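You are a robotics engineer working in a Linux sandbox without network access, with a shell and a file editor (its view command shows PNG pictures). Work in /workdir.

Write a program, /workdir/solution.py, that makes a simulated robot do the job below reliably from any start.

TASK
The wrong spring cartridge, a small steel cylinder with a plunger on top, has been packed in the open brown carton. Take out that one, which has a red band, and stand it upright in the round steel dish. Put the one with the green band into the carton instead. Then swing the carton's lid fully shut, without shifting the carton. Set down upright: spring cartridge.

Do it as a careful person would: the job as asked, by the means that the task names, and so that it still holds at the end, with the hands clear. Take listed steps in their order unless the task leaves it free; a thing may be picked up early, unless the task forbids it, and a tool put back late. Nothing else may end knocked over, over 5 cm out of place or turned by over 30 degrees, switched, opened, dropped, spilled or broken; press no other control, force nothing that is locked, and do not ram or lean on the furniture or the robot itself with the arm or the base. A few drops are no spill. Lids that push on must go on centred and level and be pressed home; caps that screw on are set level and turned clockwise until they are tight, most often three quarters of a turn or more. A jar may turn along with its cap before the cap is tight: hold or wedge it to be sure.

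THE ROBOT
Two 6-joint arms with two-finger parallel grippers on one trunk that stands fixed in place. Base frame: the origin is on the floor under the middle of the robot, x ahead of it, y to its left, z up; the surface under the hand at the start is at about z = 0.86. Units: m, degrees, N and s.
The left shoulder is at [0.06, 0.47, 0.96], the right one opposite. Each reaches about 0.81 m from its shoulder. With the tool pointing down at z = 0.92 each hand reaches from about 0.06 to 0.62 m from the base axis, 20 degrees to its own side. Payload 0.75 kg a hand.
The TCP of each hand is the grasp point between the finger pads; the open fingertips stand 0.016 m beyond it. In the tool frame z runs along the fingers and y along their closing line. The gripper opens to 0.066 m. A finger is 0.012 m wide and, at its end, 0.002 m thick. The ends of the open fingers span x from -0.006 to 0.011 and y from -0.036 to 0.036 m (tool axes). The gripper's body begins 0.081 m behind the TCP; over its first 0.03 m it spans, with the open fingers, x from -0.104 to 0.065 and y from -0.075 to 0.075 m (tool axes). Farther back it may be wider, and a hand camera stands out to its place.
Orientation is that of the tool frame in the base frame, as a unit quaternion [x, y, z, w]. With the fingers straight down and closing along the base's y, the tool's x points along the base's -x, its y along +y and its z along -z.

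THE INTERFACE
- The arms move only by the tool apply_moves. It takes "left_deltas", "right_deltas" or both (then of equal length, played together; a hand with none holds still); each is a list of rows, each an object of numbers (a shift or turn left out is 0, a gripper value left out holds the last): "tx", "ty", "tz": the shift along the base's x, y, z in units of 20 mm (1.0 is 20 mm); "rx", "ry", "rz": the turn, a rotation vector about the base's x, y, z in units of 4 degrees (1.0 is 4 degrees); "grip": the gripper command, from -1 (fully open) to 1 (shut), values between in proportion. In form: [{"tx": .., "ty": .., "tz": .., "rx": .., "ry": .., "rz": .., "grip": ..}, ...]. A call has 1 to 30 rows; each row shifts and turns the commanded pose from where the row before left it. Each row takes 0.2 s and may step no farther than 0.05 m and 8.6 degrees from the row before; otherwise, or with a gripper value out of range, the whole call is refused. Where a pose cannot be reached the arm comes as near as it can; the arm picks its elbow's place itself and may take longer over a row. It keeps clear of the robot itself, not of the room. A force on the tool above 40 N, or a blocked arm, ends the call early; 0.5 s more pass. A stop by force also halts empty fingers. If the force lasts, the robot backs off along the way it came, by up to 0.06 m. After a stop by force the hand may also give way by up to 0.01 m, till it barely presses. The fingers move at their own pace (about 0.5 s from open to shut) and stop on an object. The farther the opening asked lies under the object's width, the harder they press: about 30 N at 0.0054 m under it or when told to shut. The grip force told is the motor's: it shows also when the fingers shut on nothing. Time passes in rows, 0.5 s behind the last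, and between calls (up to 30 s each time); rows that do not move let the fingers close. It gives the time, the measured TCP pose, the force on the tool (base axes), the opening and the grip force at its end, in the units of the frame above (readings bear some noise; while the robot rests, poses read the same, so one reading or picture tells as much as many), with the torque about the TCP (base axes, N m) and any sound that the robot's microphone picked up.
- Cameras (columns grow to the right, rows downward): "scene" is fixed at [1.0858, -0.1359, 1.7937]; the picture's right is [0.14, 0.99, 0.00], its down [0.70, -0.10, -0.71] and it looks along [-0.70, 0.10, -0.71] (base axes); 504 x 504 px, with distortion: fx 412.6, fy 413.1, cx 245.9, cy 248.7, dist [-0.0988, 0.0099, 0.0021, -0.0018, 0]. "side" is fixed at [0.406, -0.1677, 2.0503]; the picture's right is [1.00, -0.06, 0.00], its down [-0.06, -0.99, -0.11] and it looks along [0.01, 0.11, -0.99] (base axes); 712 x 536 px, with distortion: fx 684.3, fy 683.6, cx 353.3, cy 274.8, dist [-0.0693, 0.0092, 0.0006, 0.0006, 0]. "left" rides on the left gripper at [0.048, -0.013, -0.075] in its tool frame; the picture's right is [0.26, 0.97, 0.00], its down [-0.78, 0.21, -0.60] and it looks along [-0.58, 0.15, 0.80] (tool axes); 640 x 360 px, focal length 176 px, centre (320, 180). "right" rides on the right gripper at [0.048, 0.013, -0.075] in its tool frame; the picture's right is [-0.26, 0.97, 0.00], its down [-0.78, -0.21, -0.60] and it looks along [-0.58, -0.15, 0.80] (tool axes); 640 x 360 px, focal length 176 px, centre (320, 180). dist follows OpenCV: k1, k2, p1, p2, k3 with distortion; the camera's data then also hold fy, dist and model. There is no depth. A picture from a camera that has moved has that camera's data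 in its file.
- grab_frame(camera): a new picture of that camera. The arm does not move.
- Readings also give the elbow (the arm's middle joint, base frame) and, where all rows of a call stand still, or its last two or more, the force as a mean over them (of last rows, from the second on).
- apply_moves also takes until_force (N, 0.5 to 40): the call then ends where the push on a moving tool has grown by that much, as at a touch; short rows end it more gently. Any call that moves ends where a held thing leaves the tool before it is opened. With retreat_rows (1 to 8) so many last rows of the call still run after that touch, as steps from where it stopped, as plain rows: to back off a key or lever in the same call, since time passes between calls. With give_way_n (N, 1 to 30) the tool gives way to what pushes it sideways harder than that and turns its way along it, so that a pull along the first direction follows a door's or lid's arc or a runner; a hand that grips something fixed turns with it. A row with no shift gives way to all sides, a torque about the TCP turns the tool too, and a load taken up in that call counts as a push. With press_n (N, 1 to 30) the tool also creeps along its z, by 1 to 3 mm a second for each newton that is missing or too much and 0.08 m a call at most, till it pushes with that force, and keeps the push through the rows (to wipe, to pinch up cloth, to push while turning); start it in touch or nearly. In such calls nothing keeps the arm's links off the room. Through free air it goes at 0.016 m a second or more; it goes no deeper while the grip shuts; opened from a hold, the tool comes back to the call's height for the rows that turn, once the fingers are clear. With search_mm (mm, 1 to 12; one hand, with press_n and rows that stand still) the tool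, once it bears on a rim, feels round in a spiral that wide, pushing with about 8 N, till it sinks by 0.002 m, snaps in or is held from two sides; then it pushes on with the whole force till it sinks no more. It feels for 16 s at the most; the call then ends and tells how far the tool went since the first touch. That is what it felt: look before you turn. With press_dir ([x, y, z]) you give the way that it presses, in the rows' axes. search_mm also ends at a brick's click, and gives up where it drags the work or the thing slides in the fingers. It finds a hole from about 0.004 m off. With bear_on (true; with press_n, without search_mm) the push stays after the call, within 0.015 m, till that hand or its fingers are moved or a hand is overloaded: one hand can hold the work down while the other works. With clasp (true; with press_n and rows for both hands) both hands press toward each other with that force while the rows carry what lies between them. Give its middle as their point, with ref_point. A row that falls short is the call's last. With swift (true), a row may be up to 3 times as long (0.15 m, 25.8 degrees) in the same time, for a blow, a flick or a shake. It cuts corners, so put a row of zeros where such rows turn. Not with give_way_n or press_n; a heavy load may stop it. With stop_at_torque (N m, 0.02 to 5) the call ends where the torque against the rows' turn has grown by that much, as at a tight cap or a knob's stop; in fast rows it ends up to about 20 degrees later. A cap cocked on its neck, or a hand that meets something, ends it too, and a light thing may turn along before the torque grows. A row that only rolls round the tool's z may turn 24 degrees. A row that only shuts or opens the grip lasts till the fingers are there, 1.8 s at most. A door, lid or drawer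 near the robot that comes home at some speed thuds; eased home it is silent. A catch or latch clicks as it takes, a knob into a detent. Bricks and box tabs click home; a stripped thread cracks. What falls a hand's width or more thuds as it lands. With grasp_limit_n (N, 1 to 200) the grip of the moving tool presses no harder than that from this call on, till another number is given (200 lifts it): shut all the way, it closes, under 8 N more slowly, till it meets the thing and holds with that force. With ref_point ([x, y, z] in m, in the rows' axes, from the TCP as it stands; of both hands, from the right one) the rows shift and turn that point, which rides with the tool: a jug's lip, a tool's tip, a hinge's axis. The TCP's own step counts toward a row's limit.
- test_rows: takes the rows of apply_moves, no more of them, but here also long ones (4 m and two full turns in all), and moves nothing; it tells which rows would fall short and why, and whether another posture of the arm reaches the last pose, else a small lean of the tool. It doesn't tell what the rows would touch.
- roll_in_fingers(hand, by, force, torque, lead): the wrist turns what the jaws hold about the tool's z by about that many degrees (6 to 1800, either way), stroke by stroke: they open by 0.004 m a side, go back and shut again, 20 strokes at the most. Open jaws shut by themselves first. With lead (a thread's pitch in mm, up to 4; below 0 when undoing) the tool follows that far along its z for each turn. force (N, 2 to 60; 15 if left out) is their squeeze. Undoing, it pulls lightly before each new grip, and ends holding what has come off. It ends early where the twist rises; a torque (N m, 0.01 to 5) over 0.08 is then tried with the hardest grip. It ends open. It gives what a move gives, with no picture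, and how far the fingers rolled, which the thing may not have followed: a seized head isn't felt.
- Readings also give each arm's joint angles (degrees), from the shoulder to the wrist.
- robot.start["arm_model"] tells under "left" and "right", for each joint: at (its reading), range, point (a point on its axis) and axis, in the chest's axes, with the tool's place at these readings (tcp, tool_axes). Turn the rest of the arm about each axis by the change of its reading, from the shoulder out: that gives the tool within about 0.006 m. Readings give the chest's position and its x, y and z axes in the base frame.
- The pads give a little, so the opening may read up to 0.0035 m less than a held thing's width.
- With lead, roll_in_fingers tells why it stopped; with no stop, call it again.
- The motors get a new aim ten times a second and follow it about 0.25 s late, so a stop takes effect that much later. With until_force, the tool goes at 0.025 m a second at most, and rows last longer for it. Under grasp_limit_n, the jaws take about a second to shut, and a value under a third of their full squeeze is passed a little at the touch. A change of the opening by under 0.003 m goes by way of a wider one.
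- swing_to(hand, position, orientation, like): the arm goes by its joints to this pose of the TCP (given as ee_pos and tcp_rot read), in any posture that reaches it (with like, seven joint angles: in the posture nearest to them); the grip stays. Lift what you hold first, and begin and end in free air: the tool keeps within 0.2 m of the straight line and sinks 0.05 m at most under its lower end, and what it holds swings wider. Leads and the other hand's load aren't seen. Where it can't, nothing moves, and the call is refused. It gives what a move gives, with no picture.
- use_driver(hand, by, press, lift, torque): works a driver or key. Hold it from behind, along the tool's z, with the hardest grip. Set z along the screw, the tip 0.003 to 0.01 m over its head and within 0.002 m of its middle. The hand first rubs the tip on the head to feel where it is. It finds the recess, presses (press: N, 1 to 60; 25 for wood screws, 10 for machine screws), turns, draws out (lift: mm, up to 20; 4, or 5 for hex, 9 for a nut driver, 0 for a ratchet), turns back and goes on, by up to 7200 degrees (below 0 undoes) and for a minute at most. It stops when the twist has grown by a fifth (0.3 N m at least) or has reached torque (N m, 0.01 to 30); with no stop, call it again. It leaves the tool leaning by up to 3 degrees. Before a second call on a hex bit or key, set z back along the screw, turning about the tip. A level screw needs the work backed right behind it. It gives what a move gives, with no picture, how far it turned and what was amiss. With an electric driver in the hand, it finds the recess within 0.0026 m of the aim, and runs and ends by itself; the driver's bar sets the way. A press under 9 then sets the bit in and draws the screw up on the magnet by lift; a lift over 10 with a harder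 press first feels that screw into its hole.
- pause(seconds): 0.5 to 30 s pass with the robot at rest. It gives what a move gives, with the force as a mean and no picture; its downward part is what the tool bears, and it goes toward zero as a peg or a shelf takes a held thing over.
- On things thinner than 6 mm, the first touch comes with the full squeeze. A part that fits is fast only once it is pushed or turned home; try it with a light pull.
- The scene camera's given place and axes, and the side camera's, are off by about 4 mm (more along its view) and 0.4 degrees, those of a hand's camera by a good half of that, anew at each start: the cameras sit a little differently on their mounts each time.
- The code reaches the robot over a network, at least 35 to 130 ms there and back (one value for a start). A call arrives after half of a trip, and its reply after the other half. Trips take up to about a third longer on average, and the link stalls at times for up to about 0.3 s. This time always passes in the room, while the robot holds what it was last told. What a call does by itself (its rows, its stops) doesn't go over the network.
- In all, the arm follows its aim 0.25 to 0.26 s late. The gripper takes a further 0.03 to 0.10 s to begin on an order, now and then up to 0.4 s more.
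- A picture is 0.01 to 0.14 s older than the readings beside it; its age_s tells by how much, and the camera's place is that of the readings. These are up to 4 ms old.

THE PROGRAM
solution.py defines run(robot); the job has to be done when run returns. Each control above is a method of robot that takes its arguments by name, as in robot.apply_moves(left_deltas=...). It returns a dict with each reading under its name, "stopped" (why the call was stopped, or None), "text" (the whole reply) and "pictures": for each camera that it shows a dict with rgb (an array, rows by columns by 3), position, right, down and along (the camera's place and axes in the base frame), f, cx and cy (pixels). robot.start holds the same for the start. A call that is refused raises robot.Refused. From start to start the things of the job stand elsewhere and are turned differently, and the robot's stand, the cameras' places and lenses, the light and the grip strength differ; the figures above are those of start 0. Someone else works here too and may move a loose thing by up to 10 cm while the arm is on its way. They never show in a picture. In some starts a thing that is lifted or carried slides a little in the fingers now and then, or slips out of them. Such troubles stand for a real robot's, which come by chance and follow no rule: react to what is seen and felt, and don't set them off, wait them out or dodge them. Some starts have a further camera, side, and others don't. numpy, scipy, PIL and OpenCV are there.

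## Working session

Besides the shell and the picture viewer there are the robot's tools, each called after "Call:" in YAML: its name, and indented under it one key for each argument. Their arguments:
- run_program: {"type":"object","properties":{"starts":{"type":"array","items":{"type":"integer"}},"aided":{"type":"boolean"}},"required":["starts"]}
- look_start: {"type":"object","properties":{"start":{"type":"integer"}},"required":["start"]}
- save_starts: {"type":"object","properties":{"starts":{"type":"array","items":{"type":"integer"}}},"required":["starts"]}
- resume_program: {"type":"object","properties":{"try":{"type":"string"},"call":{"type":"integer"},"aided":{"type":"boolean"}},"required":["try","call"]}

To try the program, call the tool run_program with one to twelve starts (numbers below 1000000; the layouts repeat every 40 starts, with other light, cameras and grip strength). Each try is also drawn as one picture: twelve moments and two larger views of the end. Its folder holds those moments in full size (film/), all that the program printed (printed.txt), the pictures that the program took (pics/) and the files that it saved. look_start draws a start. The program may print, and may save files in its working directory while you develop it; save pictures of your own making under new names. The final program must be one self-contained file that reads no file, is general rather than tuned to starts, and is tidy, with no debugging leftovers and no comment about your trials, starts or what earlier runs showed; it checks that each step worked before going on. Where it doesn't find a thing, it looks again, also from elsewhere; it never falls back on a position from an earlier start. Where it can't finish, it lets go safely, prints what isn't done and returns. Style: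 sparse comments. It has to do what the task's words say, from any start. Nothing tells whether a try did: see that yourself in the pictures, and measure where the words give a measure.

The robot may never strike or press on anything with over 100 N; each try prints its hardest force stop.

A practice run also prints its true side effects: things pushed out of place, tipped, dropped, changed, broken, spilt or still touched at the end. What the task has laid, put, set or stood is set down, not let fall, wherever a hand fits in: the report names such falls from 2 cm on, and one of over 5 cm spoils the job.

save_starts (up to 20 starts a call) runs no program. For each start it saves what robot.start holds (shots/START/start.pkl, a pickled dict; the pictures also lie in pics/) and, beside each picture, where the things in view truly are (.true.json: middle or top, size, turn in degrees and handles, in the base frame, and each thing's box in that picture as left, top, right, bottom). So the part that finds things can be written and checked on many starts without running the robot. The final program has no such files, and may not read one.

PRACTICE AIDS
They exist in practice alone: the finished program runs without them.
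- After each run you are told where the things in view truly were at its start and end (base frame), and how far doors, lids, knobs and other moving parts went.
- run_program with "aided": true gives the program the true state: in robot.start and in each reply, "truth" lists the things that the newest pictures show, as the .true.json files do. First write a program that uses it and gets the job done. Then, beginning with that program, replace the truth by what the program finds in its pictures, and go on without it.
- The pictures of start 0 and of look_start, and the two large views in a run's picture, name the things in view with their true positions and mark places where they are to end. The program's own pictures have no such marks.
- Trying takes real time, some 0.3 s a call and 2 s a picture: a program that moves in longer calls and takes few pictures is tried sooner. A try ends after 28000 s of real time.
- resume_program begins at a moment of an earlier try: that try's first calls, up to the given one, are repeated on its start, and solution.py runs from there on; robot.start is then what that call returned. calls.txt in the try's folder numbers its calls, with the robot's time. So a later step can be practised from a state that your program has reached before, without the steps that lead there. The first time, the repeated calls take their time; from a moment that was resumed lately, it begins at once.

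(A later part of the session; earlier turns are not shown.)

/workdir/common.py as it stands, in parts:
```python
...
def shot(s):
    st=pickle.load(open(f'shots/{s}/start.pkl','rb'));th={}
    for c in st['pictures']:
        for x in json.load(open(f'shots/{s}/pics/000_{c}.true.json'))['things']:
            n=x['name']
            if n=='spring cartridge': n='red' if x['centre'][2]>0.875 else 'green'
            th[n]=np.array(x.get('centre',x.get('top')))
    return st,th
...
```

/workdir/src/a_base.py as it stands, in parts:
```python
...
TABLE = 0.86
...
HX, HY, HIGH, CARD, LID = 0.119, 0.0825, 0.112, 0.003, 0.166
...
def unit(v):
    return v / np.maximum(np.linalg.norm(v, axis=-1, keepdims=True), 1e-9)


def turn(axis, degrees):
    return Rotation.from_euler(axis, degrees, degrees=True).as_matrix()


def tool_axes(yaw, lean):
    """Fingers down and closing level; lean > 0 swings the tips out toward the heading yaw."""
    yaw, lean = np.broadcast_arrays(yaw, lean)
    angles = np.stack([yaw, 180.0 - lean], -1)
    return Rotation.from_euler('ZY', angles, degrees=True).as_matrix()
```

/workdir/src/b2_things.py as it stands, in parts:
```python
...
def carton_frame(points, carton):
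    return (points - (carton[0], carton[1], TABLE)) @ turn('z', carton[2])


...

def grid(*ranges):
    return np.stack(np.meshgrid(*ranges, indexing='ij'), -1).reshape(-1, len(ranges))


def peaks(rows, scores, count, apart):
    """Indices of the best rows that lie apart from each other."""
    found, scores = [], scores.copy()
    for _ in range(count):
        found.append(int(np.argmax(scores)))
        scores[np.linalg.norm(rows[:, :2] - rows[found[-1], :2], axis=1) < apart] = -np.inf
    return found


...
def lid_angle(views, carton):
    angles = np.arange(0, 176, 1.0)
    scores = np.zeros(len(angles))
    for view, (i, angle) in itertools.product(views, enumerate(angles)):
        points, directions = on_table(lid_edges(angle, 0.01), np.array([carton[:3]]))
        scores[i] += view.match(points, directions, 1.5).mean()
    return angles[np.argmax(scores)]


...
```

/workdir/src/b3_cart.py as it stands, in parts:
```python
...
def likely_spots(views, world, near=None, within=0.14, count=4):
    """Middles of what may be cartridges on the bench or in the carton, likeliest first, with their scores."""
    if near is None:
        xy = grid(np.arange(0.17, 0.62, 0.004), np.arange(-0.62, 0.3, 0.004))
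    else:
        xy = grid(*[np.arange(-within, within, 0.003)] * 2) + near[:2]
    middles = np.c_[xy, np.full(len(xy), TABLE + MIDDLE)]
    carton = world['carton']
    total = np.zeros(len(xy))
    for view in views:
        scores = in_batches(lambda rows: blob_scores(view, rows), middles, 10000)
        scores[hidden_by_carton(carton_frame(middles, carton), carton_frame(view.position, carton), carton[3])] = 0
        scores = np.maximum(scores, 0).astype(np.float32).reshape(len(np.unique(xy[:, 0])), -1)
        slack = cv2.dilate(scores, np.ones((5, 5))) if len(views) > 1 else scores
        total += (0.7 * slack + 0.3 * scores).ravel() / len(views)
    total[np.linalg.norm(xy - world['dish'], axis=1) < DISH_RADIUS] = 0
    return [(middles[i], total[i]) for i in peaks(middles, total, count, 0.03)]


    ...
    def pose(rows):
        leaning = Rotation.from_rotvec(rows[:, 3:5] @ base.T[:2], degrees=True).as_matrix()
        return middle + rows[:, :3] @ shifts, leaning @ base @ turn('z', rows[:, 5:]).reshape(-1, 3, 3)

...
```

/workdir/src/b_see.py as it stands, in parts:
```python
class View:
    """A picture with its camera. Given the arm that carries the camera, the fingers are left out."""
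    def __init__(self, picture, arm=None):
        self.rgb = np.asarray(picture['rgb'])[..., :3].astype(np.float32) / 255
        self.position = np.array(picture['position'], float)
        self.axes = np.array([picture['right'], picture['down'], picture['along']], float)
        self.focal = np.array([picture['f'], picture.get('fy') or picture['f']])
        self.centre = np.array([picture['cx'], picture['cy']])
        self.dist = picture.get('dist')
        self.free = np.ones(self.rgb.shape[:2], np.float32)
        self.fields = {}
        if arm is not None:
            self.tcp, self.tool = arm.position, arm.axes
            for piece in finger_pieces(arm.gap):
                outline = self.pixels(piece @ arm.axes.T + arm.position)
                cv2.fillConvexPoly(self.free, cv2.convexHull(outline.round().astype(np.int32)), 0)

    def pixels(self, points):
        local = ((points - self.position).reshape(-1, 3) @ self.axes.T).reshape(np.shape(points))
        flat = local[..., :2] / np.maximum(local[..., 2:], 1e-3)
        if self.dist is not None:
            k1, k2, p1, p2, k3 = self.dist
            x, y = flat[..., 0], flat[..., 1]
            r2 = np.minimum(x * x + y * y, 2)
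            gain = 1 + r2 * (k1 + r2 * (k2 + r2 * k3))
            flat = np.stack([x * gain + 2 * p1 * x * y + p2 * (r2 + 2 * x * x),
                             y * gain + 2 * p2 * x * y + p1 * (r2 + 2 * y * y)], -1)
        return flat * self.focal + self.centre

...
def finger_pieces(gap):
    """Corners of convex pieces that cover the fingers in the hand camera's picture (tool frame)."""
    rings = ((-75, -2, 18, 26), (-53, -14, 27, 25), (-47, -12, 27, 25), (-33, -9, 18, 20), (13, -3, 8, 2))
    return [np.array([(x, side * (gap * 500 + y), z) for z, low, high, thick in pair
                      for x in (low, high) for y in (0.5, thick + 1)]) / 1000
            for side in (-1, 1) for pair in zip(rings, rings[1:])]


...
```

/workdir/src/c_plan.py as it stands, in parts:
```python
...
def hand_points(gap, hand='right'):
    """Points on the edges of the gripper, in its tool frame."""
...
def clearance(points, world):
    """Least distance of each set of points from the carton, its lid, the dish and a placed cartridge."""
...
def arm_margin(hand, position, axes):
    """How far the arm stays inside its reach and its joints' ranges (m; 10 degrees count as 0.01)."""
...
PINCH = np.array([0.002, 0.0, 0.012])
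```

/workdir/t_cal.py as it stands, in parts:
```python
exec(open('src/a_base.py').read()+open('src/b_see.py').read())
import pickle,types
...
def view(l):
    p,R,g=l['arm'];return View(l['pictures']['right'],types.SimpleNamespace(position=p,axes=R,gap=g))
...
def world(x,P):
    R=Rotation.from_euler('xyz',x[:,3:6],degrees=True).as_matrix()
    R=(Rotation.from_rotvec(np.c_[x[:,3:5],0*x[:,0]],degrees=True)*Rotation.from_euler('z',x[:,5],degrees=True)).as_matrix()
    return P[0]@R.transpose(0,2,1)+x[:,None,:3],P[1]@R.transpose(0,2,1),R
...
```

```bash
cd /workdir; cat > z.py <<'EOF'
from common import *
from scipy.optimize import differential_evolution as de
for c in[(0.55,0.05),(0.45,0.05),(0.5,0.0)]:
  w={'carton':(*c,0,110),'dish':None}
  for tmax,h,gap in((0.1,0.018,0.05),(0.1,0.022,0.04),(10,0.022,0.04),(20,0.022,0.04),(30,0.022,0.04),(0.1,0.036,0.035),(20,0.036,0.035)):
    pts=hand_points(gap)
    def f(X,show=False):
        X=np.atleast_2d(X.T)
        R=tool_axes(X[:,0],X[:,1])@turn('x',X[:,2:3]).reshape(-1,3,3)
        p=np.array([c[0],c[1]+0.001,0.863+h])-R@PINCH
        m=arm_margin('right',p,R);cl=clearance(pts@R.transpose(0,2,1)+p[:,None],w)
        if show: return m,cl
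        return -(cl+10*np.minimum(m,0))
    o=de(f,[(-180,180),(-60,60),(-tmax,tmax)],vectorized=True,updating='deferred',popsize=60,maxiter=60,seed=0,polish=False)
    print(c,tmax,h,o.x,np.array(f(o.x,True)).ravel()*1000)
EOF
OMP_NUM_THREADS=1 python z.py
```

```text
(0.55, 0.05) 0.1 0.018 [30.87 40.86 -0.06] [9.77 1.2 ]
(0.55, 0.05) 0.1 0.022 [30.93 41.01  0.05] [9.55 1.2 ]
(0.55, 0.05) 10 0.022 [16.51 43.02 -8.65] [16.01  1.74]
(0.55, 0.05) 20 0.022 [16.5  42.99 -8.67] [15.93  1.74]
(0.55, 0.05) 30 0.022 [-77.99 -28.2  -24.22] [1.2  3.68]
(0.55, 0.05) 0.1 0.036 [31.79 40.98 -0.08] [8.08 1.75]
(0.55, 0.05) 20 0.036 [23.34 38.23 -5.97] [1.59 1.92]
(0.45, 0.05) 0.1 0.018 [-109.38  -17.79   -0.1 ] [0.   7.01]
(0.45, 0.05) 0.1 0.022 [-111.4   -17.83   -0.1 ] [0.01 7.16]
(0.45, 0.05) 10 0.022 [61.29 17.28  9.75] [ 0.02 12.2 ]
(0.45, 0.05) 20 0.022 [-80.8  -10.26 -14.28] [ 0.01 16.55]
(0.45, 0.05) 30 0.022 [-80.73 -10.25 -14.29] [ 0.01 16.56]
(0.45, 0.05) 0.1 0.036 [-106.41  -19.29   -0.1 ] [ 0.01 12.88]
(0.45, 0.05) 20 0.036 [-95.14 -15.35  -9.64] [ 0.   21.74]
(0.5, 0.0) 0.1 0.018 [-108.6   -16.88   -0.1 ] [0.   8.27]
(0.5, 0.0) 0.1 0.022 [60.43 17.03  0.1 ] [0.01 4.86]
(0.5, 0.0) 10 0.022 [60.85 15.61  9.47] [ 2.58 14.27]
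(0.5, 0.0) 20 0.022 [-78.05  -8.15 -13.54] [ 0.   18.45]
(0.5, 0.0) 30 0.022 [-78.11  -8.24 -13.49] [ 0.06 18.43]
(0.5, 0.0) 0.1 0.036 [-106.2   -18.49   -0.07] [ 0.02 14.22]
(0.5, 0.0) 20 0.036 [55.34 16.45  9.38] [ 0.01 19.29]
```

```bash
cd /workdir; cat > z.py <<'EOF'
from common import *
from scipy.optimize import differential_evolution as de
def solve(c,tmax,h,gap,offy,free,hand='right',lid=110):
    w={'carton':(*c,0,lid),'dish':None};pts=hand_points(gap,hand)
    def f(X,show=False):
        X=np.atleast_2d(X.T)
        R=tool_axes(X[:,0],X[:,1])@turn('x',X[:,2:3]).reshape(-1,3,3)
        p=np.array([c[0],c[1]+0.001,0.863+h])-R@PINCH+unit(R[:,:,1]*(1,1,0))*X[:,3:4]+np.c_[X[:,4:6],0*X[:,0]]
        m=arm_margin(hand,p,R);P=pts@R.transpose(0,2,1)+p[:,None];cl=clearance(P,w)
        q=P-(c[0],c[1],TABLE);out=np.minimum(np.maximum(abs(q[...,0])-HX,abs(q[...,1])-HY),HIGH-q[...,2]).max(1)
        cl=np.minimum(cl,np.where(out>0,-out,1));cl=np.minimum(cl,(P[...,2].min(1)-0.863)*3)
        if show: return m,cl
        return -(cl+10*np.minimum(m,0))
    o=min((de(f,[y,(-60,60),(-tmax,tmax),(-offy,offy),(-free,free),(-free,free)],vectorized=True,updating='deferred',popsize=15,maxiter=120,seed=0,polish=False) for y in((-180,-30),(-30,30),(30,180))),key=lambda o:o.fun)
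    print(hand,lid,c,'tilt',tmax,'h',h,'off',offy,'free',free,o.x*(1,1,1,1000,1000,1000),np.array(f(o.x,True)).ravel()*1000)
c=(0.55,0.05)
e=1e-4
for a in((.1,.02,.066,.018,e),(15,.02,.066,.018,e),(25,.02,.066,.018,e),(.1,.02,.04,e,.03),(.1,.02,.04,e,.07),(15,.02,.04,e,.03),(15,.02,.04,e,.07),(25,.02,.04,e,.05)): solve(c,*a)
for lid in(110,130,150):
  for a in((.1,.02,.045,e,e),(15,.02,.045,e,e)): solve(c,*a,'left',lid)
for c in((0.45,0.05),(0.5,0)):
  for a in((.1,.02,.066,.015,e),(.1,.02,.04,e,.02)): solve(c,*a)
EOF
OMP_NUM_THREADS=1 python z.py
```

```text
right 110 (0.55, 0.05) tilt 0.1 h 0.02 off 0.018 free 0.0001 [21.35 44.56  0.01 18.   -0.09  0.07] [ 0.   -2.51]
right 110 (0.55, 0.05) tilt 15 h 0.02 off 0.018 free 0.0001 [  1.87  43.33 -14.09  17.93  -0.09  -0.02] [ 0.36 -1.59]
right 110 (0.55, 0.05) tilt 25 h 0.02 off 0.018 free 0.0001 [67.01 31.73 24.91 -9.68  0.06  0.08] [ 0.01 -0.51]
right 110 (0.55, 0.05) tilt 0.1 h 0.02 off 0.0001 free 0.03 [62.88 42.91  0.06  0.04 -7.35 29.57] [ 0.13 -0.  ]
right 110 (0.55, 0.05) tilt 0.1 h 0.02 off 0.0001 free 0.07 [44.98 51.79  0.1   0.01 14.89 50.16] [0.01 6.91]
right 110 (0.55, 0.05) tilt 15 h 0.02 off 0.0001 free 0.03 [76.93 41.65 14.99 -0.06  3.84 28.86] [0.   3.66]
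right 110 (0.55, 0.05) tilt 15 h 0.02 off 0.0001 free 0.07 [49.68 52.28  4.66  0.   17.48 49.7 ] [0.01 7.46]
right 110 (0.55, 0.05) tilt 25 h 0.02 off 0.0001 free 0.05 [80.17 45.83 24.91  0.06 20.52 42.36] [-0.   10.94]
left 110 (0.55, 0.05) tilt 0.1 h 0.02 off 0.0001 free 0.0001 [ 0.59 41.52 -0.08 -0.09  0.01 -0.09] [39.89  3.26]
left 110 (0.55, 0.05) tilt 15 h 0.02 off 0.0001 free 0.0001 [-60.76  14.07  -9.99   0.1    0.08   0.  ] [ 0.08 14.54]
left 130 (0.55, 0.05) tilt 0.1 h 0.02 off 0.0001 free 0.0001 [ 0.62 41.27 -0.09 -0.08 -0.08 -0.08] [40.28  3.25]
left 130 (0.55, 0.05) tilt 15 h 0.02 off 0.0001 free 0.0001 [-60.79  14.05 -10.     0.09   0.1   -0.04] [-0.   14.57]
left 150 (0.55, 0.05) tilt 0.1 h 0.02 off 0.0001 free 0.0001 [ 0.62 41.27 -0.09 -0.08 -0.08 -0.08] [40.28  3.25]
left 150 (0.55, 0.05) tilt 15 h 0.02 off 0.0001 free 0.0001 [-60.61  14.07 -10.01   0.03   0.09  -0.06] [ 0.01 14.52]
right 110 (0.45, 0.05) tilt 0.1 h 0.02 off 0.015 free 0.0001 [60.99 17.76  0.09 14.99 -0.    0.09] [ 0.09 10.92]
right 110 (0.45, 0.05) tilt 0.1 h 0.02 off 0.0001 free 0.02 [62.79 21.7   0.06 -0.05 -6.1  19.98] [ 0.06 17.77]
right 110 (0.5, 0) tilt 0.1 h 0.02 off 0.015 free 0.0001 [60.31 15.95  0.08 14.9  -0.09  0.09] [ 0.09 13.56]
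right 110 (0.5, 0) tilt 0.1 h 0.02 off 0.0001 free 0.02 [62.56 21.09 -0.09  0.1  -5.11 19.63] [ 3.69 18.18]
```

```bash
cd /workdir; mkdir -p old; cp src/*.py old/; rm src/x_truth.py; git init -q . 2>/dev/null; printf 'runs\nshots\npics\nv\nstart0\nold\no1\no2\n' > .gitignore
cat > src/a_base.py <<'EOF'
"""Swap the spring cartridge in the carton for the right one, then shut the lid.

A pose is (x, y, z, yaw, lean, tilt) of the TCP; the carton is (x, y, yaw, lid angle). Units: m and degrees.
"""
import itertools
from types import SimpleNamespace

import cv2
import numpy as np
from scipy.spatial.transform import Rotation

TABLE = 0.86
UP = np.array([0.0, 0.0, 1.0])

# Carton: half length, half width, height, card thickness, lid length. The hinge is on its +y side.
HX, HY, HIGH, CARD, LID = 0.119, 0.0825, 0.112, 0.003, 0.166
DISH_RADIUS, DISH_HIGH, DISH_INNER, DISH_FLOOR = 0.075, 0.042, 0.063, 0.014
# Cartridge: (radius, from, to) of its foot, body and plunger head, along its axis from its middle.
MIDDLE, BODY, BAND = 0.016, 0.0106, 0.004
PARTS = ((0.013, -MIDDLE, -0.011), (BODY, -MIDDLE, 0.011), (0.006, 0.021, 0.024))

SHOULDER = {'left': np.array([0.06, 0.47, 0.96]), 'right': np.array([0.06, -0.47, 0.96])}
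UPPER_ARM, FOREARM, WRIST, MAX_GAP, OPEN = 0.3058, 0.3, 0.2, 0.066, 0.046
# Tool frame: where a held cartridge's middle belongs, the tip of the shut fingers, a place in the camera's clear view.
PINCH, TIP, SIGHT = np.array([[0.002, 0, 0.013], [0.002, 0, 0.016], [0.005, 0, 0.165]])
ROOM = 0.02


class Failed(Exception):
    pass


def unit(v):
    return v / np.maximum(np.linalg.norm(v, axis=-1, keepdims=True), 1e-9)


def turn(axis, degrees):
    return Rotation.from_euler(axis, degrees, degrees=True).as_matrix()


def tool_axes(angles):
    """All zero is fingers down. Lean swings their tips out toward the heading yaw, tilt swings them sideways."""
    return turn('ZYX', np.asarray(angles) * (1, -1, 1)) * (-1, 1, -1)


def grid(*ranges):
    return np.stack(np.meshgrid(*ranges, indexing='ij'), -1).reshape(-1, len(ranges))


EOF
python - <<'EOF'
p='src/b2_things.py';s=open(p).read()
a=s.index('def grid(');b=s.index('def peaks');s=s[:a]+s[b:]
s=s.replace("angles = np.arange(0, 176, 1.0)","angles = np.arange(20, 176, 1.0)")
open(p,'w').write(s)
p='src/b_see.py';s=open(p).read()
a=s.index("        if arm is not None:");b=s.index("    def pixels")
s=s[:a]+'''        if arm is not None:
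            self.tcp = arm.position - arm.shift
            self.move(arm.shift, arm.twist)
            for piece in finger_pieces(arm.gap):
                outline = self.pixels(piece @ arm.axes.T + arm.position)
                cv2.fillConvexPoly(self.free, cv2.convexHull(outline.round().astype(np.int32)), 0)

    def move(self, shift, twist):
        """Shift the camera, and turn it about the TCP."""
        self.position = self.tcp + shift + twist @ (self.position - self.tcp)
        self.tcp, self.axes = self.tcp + shift, self.axes @ twist.T

'''+s[b:]
open(p,'w').write(s)
p='src/b3_cart.py';s=open(p).read()
s=s.replace("world['carton']","world.carton").replace("world['dish']","world.dish")
open(p,'w').write(s)
EOF
cat > src/c_plan.py <<'EOF'
def box_points(low, high, step=11):
    """Points along the edges of a box."""
    points = grid(*[np.linspace(a, b, int(np.ceil((b - a) / step)) + 1) for a, b in zip(low, high)])
    return points[((points == low) | (points == high)).sum(1) >= 2]


def hand_points(hand, gap):
    """Points on the gripper's rail, body, cameras and fingers, in its tool frame."""
    parts = [box_points((-18, -75, -101), (18, 75, -75)),
             box_points((-38, -20, -135), (28, 20, -92), 22),
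             box_points((-22, -30, -215), (22, 30, -135), 30),
             box_points((-8, -8, -8), (8, 8, 8), 16) @ turn('y', -36).T + (54, 13 if hand == 'right' else -13, -83),
             box_points((-21, -21, -13), (21, 21, 13), 14) @ turn('y', 25).T + (-83, 0, -117)]
    for z, low, high, thick in ((-58, -29, 26, 27), (-42, -26, 26, 25), (-14, -15, 16, 14), (16, -4, 8, 2)):
        parts.append([(x, side * (gap * 500 + y), z) for x in (low, high) for y in (0, thick) for side in (-1, 1)])
    return np.vstack(parts) / 1000


def box_distance(*beyond):
    """Signed distance from a box, given how far beyond its faces the points lie along each axis."""
    outside = np.sqrt(sum(np.maximum(b, 0) ** 2 for b in beyond))
    return outside + np.minimum(np.maximum.reduce(beyond), 0)


def clearance(points, world):
    """Least distance of each set of points from the carton's walls, its lid with the flaps, and the dish."""
    x, y, z = np.moveaxis(carton_frame(points, world.carton).astype(np.float32), -1, 0)
    x, y, z = np.abs(x), y - HY, z - HIGH
    cos, sin = float(np.cos(np.radians(world.carton[3]))), float(np.sin(np.radians(world.carton[3])))
    along, inward = z * sin - y * cos, -z * cos - y * sin
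    flaps = np.abs(inward - 0.012) - 0.012
    radius = np.linalg.norm(points[..., :2] - world.dish, axis=-1)
    return np.minimum.reduce([
        box_distance(np.abs(box_distance(x - HX, np.abs(y + HY) - HY) + 0.0015) - 0.0025, z - 0.001),
        box_distance(x - HX, np.abs(along - LID / 2) - LID / 2, np.abs(inward) - CARD),
        box_distance(x - 0.072, np.abs(along - 0.161) - CARD, flaps),
        box_distance(np.abs(x - 0.115) - CARD, np.abs(along - 0.085) - 0.068, flaps),
        box_distance(np.abs(radius - DISH_RADIUS + 0.006) - 0.006, z + HIGH - DISH_HIGH)]).min(-1)


def posture(hand, position, axes):
    """How far the arm stays inside its reach and its joints' ranges (10 degrees count as 0.01), and its forearm."""
    z = axes[..., 2]
    wrist = position - WRIST * z - SHOULDER[hand]
    span = np.linalg.norm(wrist, axis=-1, keepdims=True)
    out = unit(wrist * (1, 1, 0))
    bend = (UPPER_ARM ** 2 + span ** 2 - FOREARM ** 2) / (2 * UPPER_ARM * span)
    rise = np.arcsin(wrist[..., 2:] / span) + np.arccos(np.clip(bend, -1, 1))
    forearm = unit(wrist - UPPER_ARM * (np.cos(rise) * out + np.sin(rise) * UP))
    hinge = unit(np.cross(forearm, z))
    pitch, roll, twist = (np.degrees(np.arccos(np.clip((a * b).sum(-1), -1, 1)))
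                          for a, b in ((forearm, z), (hinge, axes[..., 1]), (hinge, np.cross(UP, out))))
    bracket = 0.083 * z - 0.085 * axes[..., 0]
    to_forearm = np.linalg.norm(bracket - np.minimum((bracket * forearm).sum(-1, keepdims=True), 0) * forearm, axis=-1)
    margin = np.minimum.reduce([0.594 - span[..., 0], span[..., 0] - 0.2, to_forearm - 0.065,
                                (119 - pitch) / 1000, (pitch - 15) / 1000, (164 - roll) / 1000, (78 - twist) / 1000])
    return margin, (SHOULDER[hand] + wrist)[:, None] - np.arange(0, 0.25, 0.03)[:, None] * forearm[:, None]


def rate(arm, poses, world, gap=OPEN):
    """The room round the hand, its load and the forearm at each pose, up to ROOM. Out of reach rates below zero."""
    axes = tool_axes(poses[:, 3:])
    margin, forearm = posture(arm.hand, poses[:, :3] - arm.shift, arm.twist.T @ axes)
    rating = np.where(margin < 0, 5 * margin - 0.03, 0.1 * np.minimum(margin - 0.01, 0))
    near = margin > -0.005
    frames, origins = axes[near].transpose(0, 2, 1), poses[near, None, :3]
    cloud = hand_points(arm.hand, gap) @ frames + origins
    room = [clearance(cloud, world), clearance(forearm[near], world) - 0.03, 3 * (cloud[..., 2].min(1) - TABLE)]
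    if arm.load is not None:
        room.append(clearance(np.array([arm.load.middle - 0.008 * arm.load.axis]) @ frames + origins, world) - 0.017)
    rating[near] += np.minimum(np.minimum.reduce(room), ROOM)
    return rating


def poses_at(spot, anchor, rows):
    """For rows of (yaw, lean, tilt, dx, dy): poses that bring the anchor (tool frame) to the spot, shifted so."""
    return np.c_[spot + np.c_[rows[:, 3:], np.zeros(len(rows))] - tool_axes(rows[:, :3]) @ anchor, rows[:, :3]]


def yaws_at(arm, spot):
    x, y = (spot - SHOULDER[arm.hand])[:2]
    return np.degrees(np.arctan2(y, x)) + np.arange(-160, 161, 10)


def way_out(arm, pose, world):
    """Poses from this one up to above the carton's rim, each as clear of everything as it can be."""
    path = [pose]
    while path[-1][2] < TABLE + HIGH + 0.05:
        last = path[-1]
        sideways = (0,) if len(path) < 3 else (-0.005, 0, 0.005)
        steps = grid((-0.012, -0.006, -0.003, 0, 0.003, 0.006, 0.012), sideways, (0.015,), (-5, 0, 5), (-3, 0, 3), (-2, 0, 2))
        if rate(arm, last[None] + (0, 0, 0.015, 0, 0, 0), world)[0] > ROOM - 1e-4:
            steps = np.array([[0, 0, 0.015, 0, 0, 0]])
        effort = np.abs(steps) @ (0.04, 0.06, 0, 4e-5, 1.6e-4, 1.6e-4)
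        steps[:, :3] = steps[:, :3] @ turn('z', last[3]).T
        path.append((last + steps)[np.argmax(rate(arm, last + steps, world) - effort)])
    return np.array(path)


def between(corners):
    """Poses in short steps along the straight lines through the corners."""
    path = [corners[0]]
    for a, b in zip(corners, corners[1:]):
        count = int(np.ceil(max(np.linalg.norm((b - a)[:3]) / 0.03, np.linalg.norm((b - a)[3:]) / 7)))
        path.extend(np.linspace(a, b, count + 1)[1:])
    return np.array(path)


def route(arm, goal, world):
    """The way from the arm's pose to the goal: straight, or else round by a place nearer to its shoulder."""
    start = arm.pose
    gap = arm.gap + 0.003
    enough = rate(arm, np.array([start, goal]), world, gap).min() - 0.003
    ways = []
    for back, rise, share in [(0, 0, None), *itertools.product((0, 0.06, 0.14), (0.03, 0.08), (0.5, 0, 1))]:
        corners = [start, goal]
        if share is not None:
            via = start + share * (goal - start)
            via[:3] += back * unit((SHOULDER[arm.hand] - via[:3]) * (1, 1, 0))
            via[2] = max(start[2], goal[2]) + rise if min(start[2], goal[2]) > 1.1 else min(start[2], goal[2]) + rise
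            corners[1:1] = [np.r_[via[:3], end[3], via[4:]] for end in (start, goal)]
        path = between(corners)
        ways.append((rate(arm, path, world, gap).min(), path))
        if ways[-1][0] > enough:
            break
    return max(ways, key=lambda way: way[0])[1]


EOF
cat > src/d_arm.py <<'EOF'
class Arm:
    """One arm. Its soft joints trail the aim, and the hand lies off its readings by a shift and a twist."""

    def __init__(self, robot, hand):
        self.robot, self.hand = robot, hand
        self.shift, self.twist = np.zeros(3), np.eye(3)
        self.load = None
        self.read(robot.start)
        self.aim = self.reading
        angles = Rotation.from_matrix(self.axes * (-1, 1, -1)).as_euler('ZYX', degrees=True) * (1, -1, 1)
        self.home = self.pose = np.r_[self.position, angles]

    def read(self, reply):
        self.reading = np.array(reply[self.hand + '_ee_pos']), Rotation.from_quat(reply[self.hand + '_tcp_rot'])
        self.gap = reply[self.hand + '_finger_gap']

    @property
    def position(self):
        return self.reading[0] + self.shift

    @property
    def axes(self):
        return self.twist @ self.reading[1].as_matrix()

    def as_read(self, pose):
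        return pose[:3] - self.shift, Rotation.from_matrix(self.twist.T @ tool_axes(pose[3:]))

    def send(self, aims, step=0.035, gap=None, rest=1, **options):
        """Move the aim through (position, rotation) pairs. Returns why it stopped early, or None."""
        rows = []
        for aim in aims:
            shift, spin = aim[0] - self.aim[0], (aim[1] * self.aim[1].inv()).as_rotvec(degrees=True)
            count = max(1, int(np.ceil(max(np.linalg.norm(shift) / step, np.linalg.norm(spin) / 8))))
            values = np.r_[shift / 0.02, spin / 4] / count
            rows += [dict(zip(('tx', 'ty', 'tz', 'rx', 'ry', 'rz'), values.tolist())) for _ in range(count)]
            self.aim = aim
        rows += [{'tx': 0.0} for _ in range(rest)]
        if gap is not None:
            rows[0]['grip'] = 1 - 2 * gap / MAX_GAP
        for first in range(0, len(rows), 30):
            reply = self.robot.apply_moves(**{self.hand + '_deltas': rows[first:first + 30]}, **options)
            self.read(reply)
            if reply['stopped']:
                self.aim = self.reading
                return reply['stopped']
        return None

    def follow(self, path, **options):
        self.pose = path[-1]
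        return self.send([self.as_read(pose) for pose in path], **options)

    def reach(self, pose, within=0.002, tries=5):
        """Move the aim by what is missing, till the hand is at the pose. Returns how far off it ends."""
        self.pose = pose
        position, rotation = self.as_read(pose)
        for tried in itertools.count():
            shift, spin = position - self.reading[0], rotation * self.reading[1].inv()
            off = max(np.linalg.norm(shift), 0.06 * spin.magnitude())
            if off < within or tried == tries:
                return off
            lead = np.clip(self.aim[0] + shift - position, -0.015, (0.015, 0.015, 0.03))
            lead_spin = np.clip((spin * self.aim[1] * rotation.inv()).as_rotvec(), -0.1, 0.1)
            self.send([(position + lead, Rotation.from_rotvec(lead_spin) * rotation)], step=0.012)

    def grip(self, gap):
        self.send([], gap=gap, rest=3)

    def look(self):
        return View(self.robot.grab_frame(camera=self.hand)['pictures'][self.hand], self)

    def correct(self, view, shift, twist):
        """Take up the height and the twist that a picture showed; the rest of the shift is the landmark's."""
        view.move(shift * UP, twist)
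        self.shift, self.twist = self.shift + shift * UP, twist @ self.twist


EOF
cat > z.py <<'EOF'
from common import *
st,th=shot(2)
A=Arm(types.SimpleNamespace(start=st),'right');print(A.home,len(hand_points('right',.04)))
for c in[(0.45,-0.05),(0.45,-0.1),(0.5,-0.05),(0.45,0),(0.5,0),(0.45,0.05)]:
    w=SimpleNamespace(carton=np.r_[c,0,110],dish=np.array([.45,-.35]));t=time.time()
    spot=np.r_[c,0.879]+(0,0.001,0)
    rows=grid(yaws_at(A,spot),np.arange(-48,49,4),(-12,-6,0,6,12),[0],[0]);P=poses_at(spot,PINCH,rows)
    r=rate(A,P,w);q=r-abs(rows[:,1])*5e-5-abs(rows[:,2])*4e-4;i=q.argmax();t1=time.time()-t
    path=way_out(A,P[i],w)
    R=route(A,path[-1],w)
    print(c,round(t1,2),round(time.time()-t,2),P[i],path[-1],(rate(A,path,w)*1000).round(),len(R),rate(A,R,w).min())
EOF
OMP_NUM_THREADS=1 python z.py
```

```text
[ 0.3  -0.47  1.16 -0.23 -0.34 -0.12] 196
(0.45, -0.05) 0.15 0.28 [  0.45  -0.05   0.89 -92.81  -4.     0.  ] [  0.45  -0.09   1.03 -92.81  -4.     4.  ] [17. 20. 20. 20. 20. 20. 20. 20. 20. 20.] 16 0.019947836773787538
(0.45, -0.1) 0.15 0.27 [   0.45   -0.1     0.89 -116.43    4.     -6.  ] [   0.44   -0.12    1.03 -111.43   -2.     -6.  ] [20. 20. 20. 20. 20. 20. 20. 20. 20. 20.] 17 0.02
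(0.5, -0.05) 0.06 0.21 [  0.5   -0.05   0.89 -66.26   0.    12.  ] [  0.49  -0.06   1.03 -66.26   0.    22.  ] [19. 20. 20. 20. 20. 20. 20. 20. 20. 20.] 17 0.02
(0.45, 0) 0.07 0.2 [  0.45  -0.     0.89 -89.63 -12.     0.  ] [  0.45  -0.05   1.03 -89.63 -12.     8.  ] [15. 20. 20. 20. 20. 20. 20. 20. 20. 20.] 17 0.01997581799084483
(0.5, 0) 0.05 0.17 [   0.5    -0.      0.89 -103.05  -16.      6.  ] [  0.49  -0.04   1.03 -98.05 -22.    10.  ] [ 7. 15. 20. 20. 20. 20. 20. 20. 20. 20.] 18 0.01981872614025652
(0.45, 0.05) 0.04 0.17 [  0.45   0.05   0.89 -86.82 -16.    12.  ] [  0.45   0.02   1.03 -86.82 -25.    14.  ] [10. 15. 20. 20. 20. 20. 20. 20. 20. 20.] 19 0.01982882671977971
```

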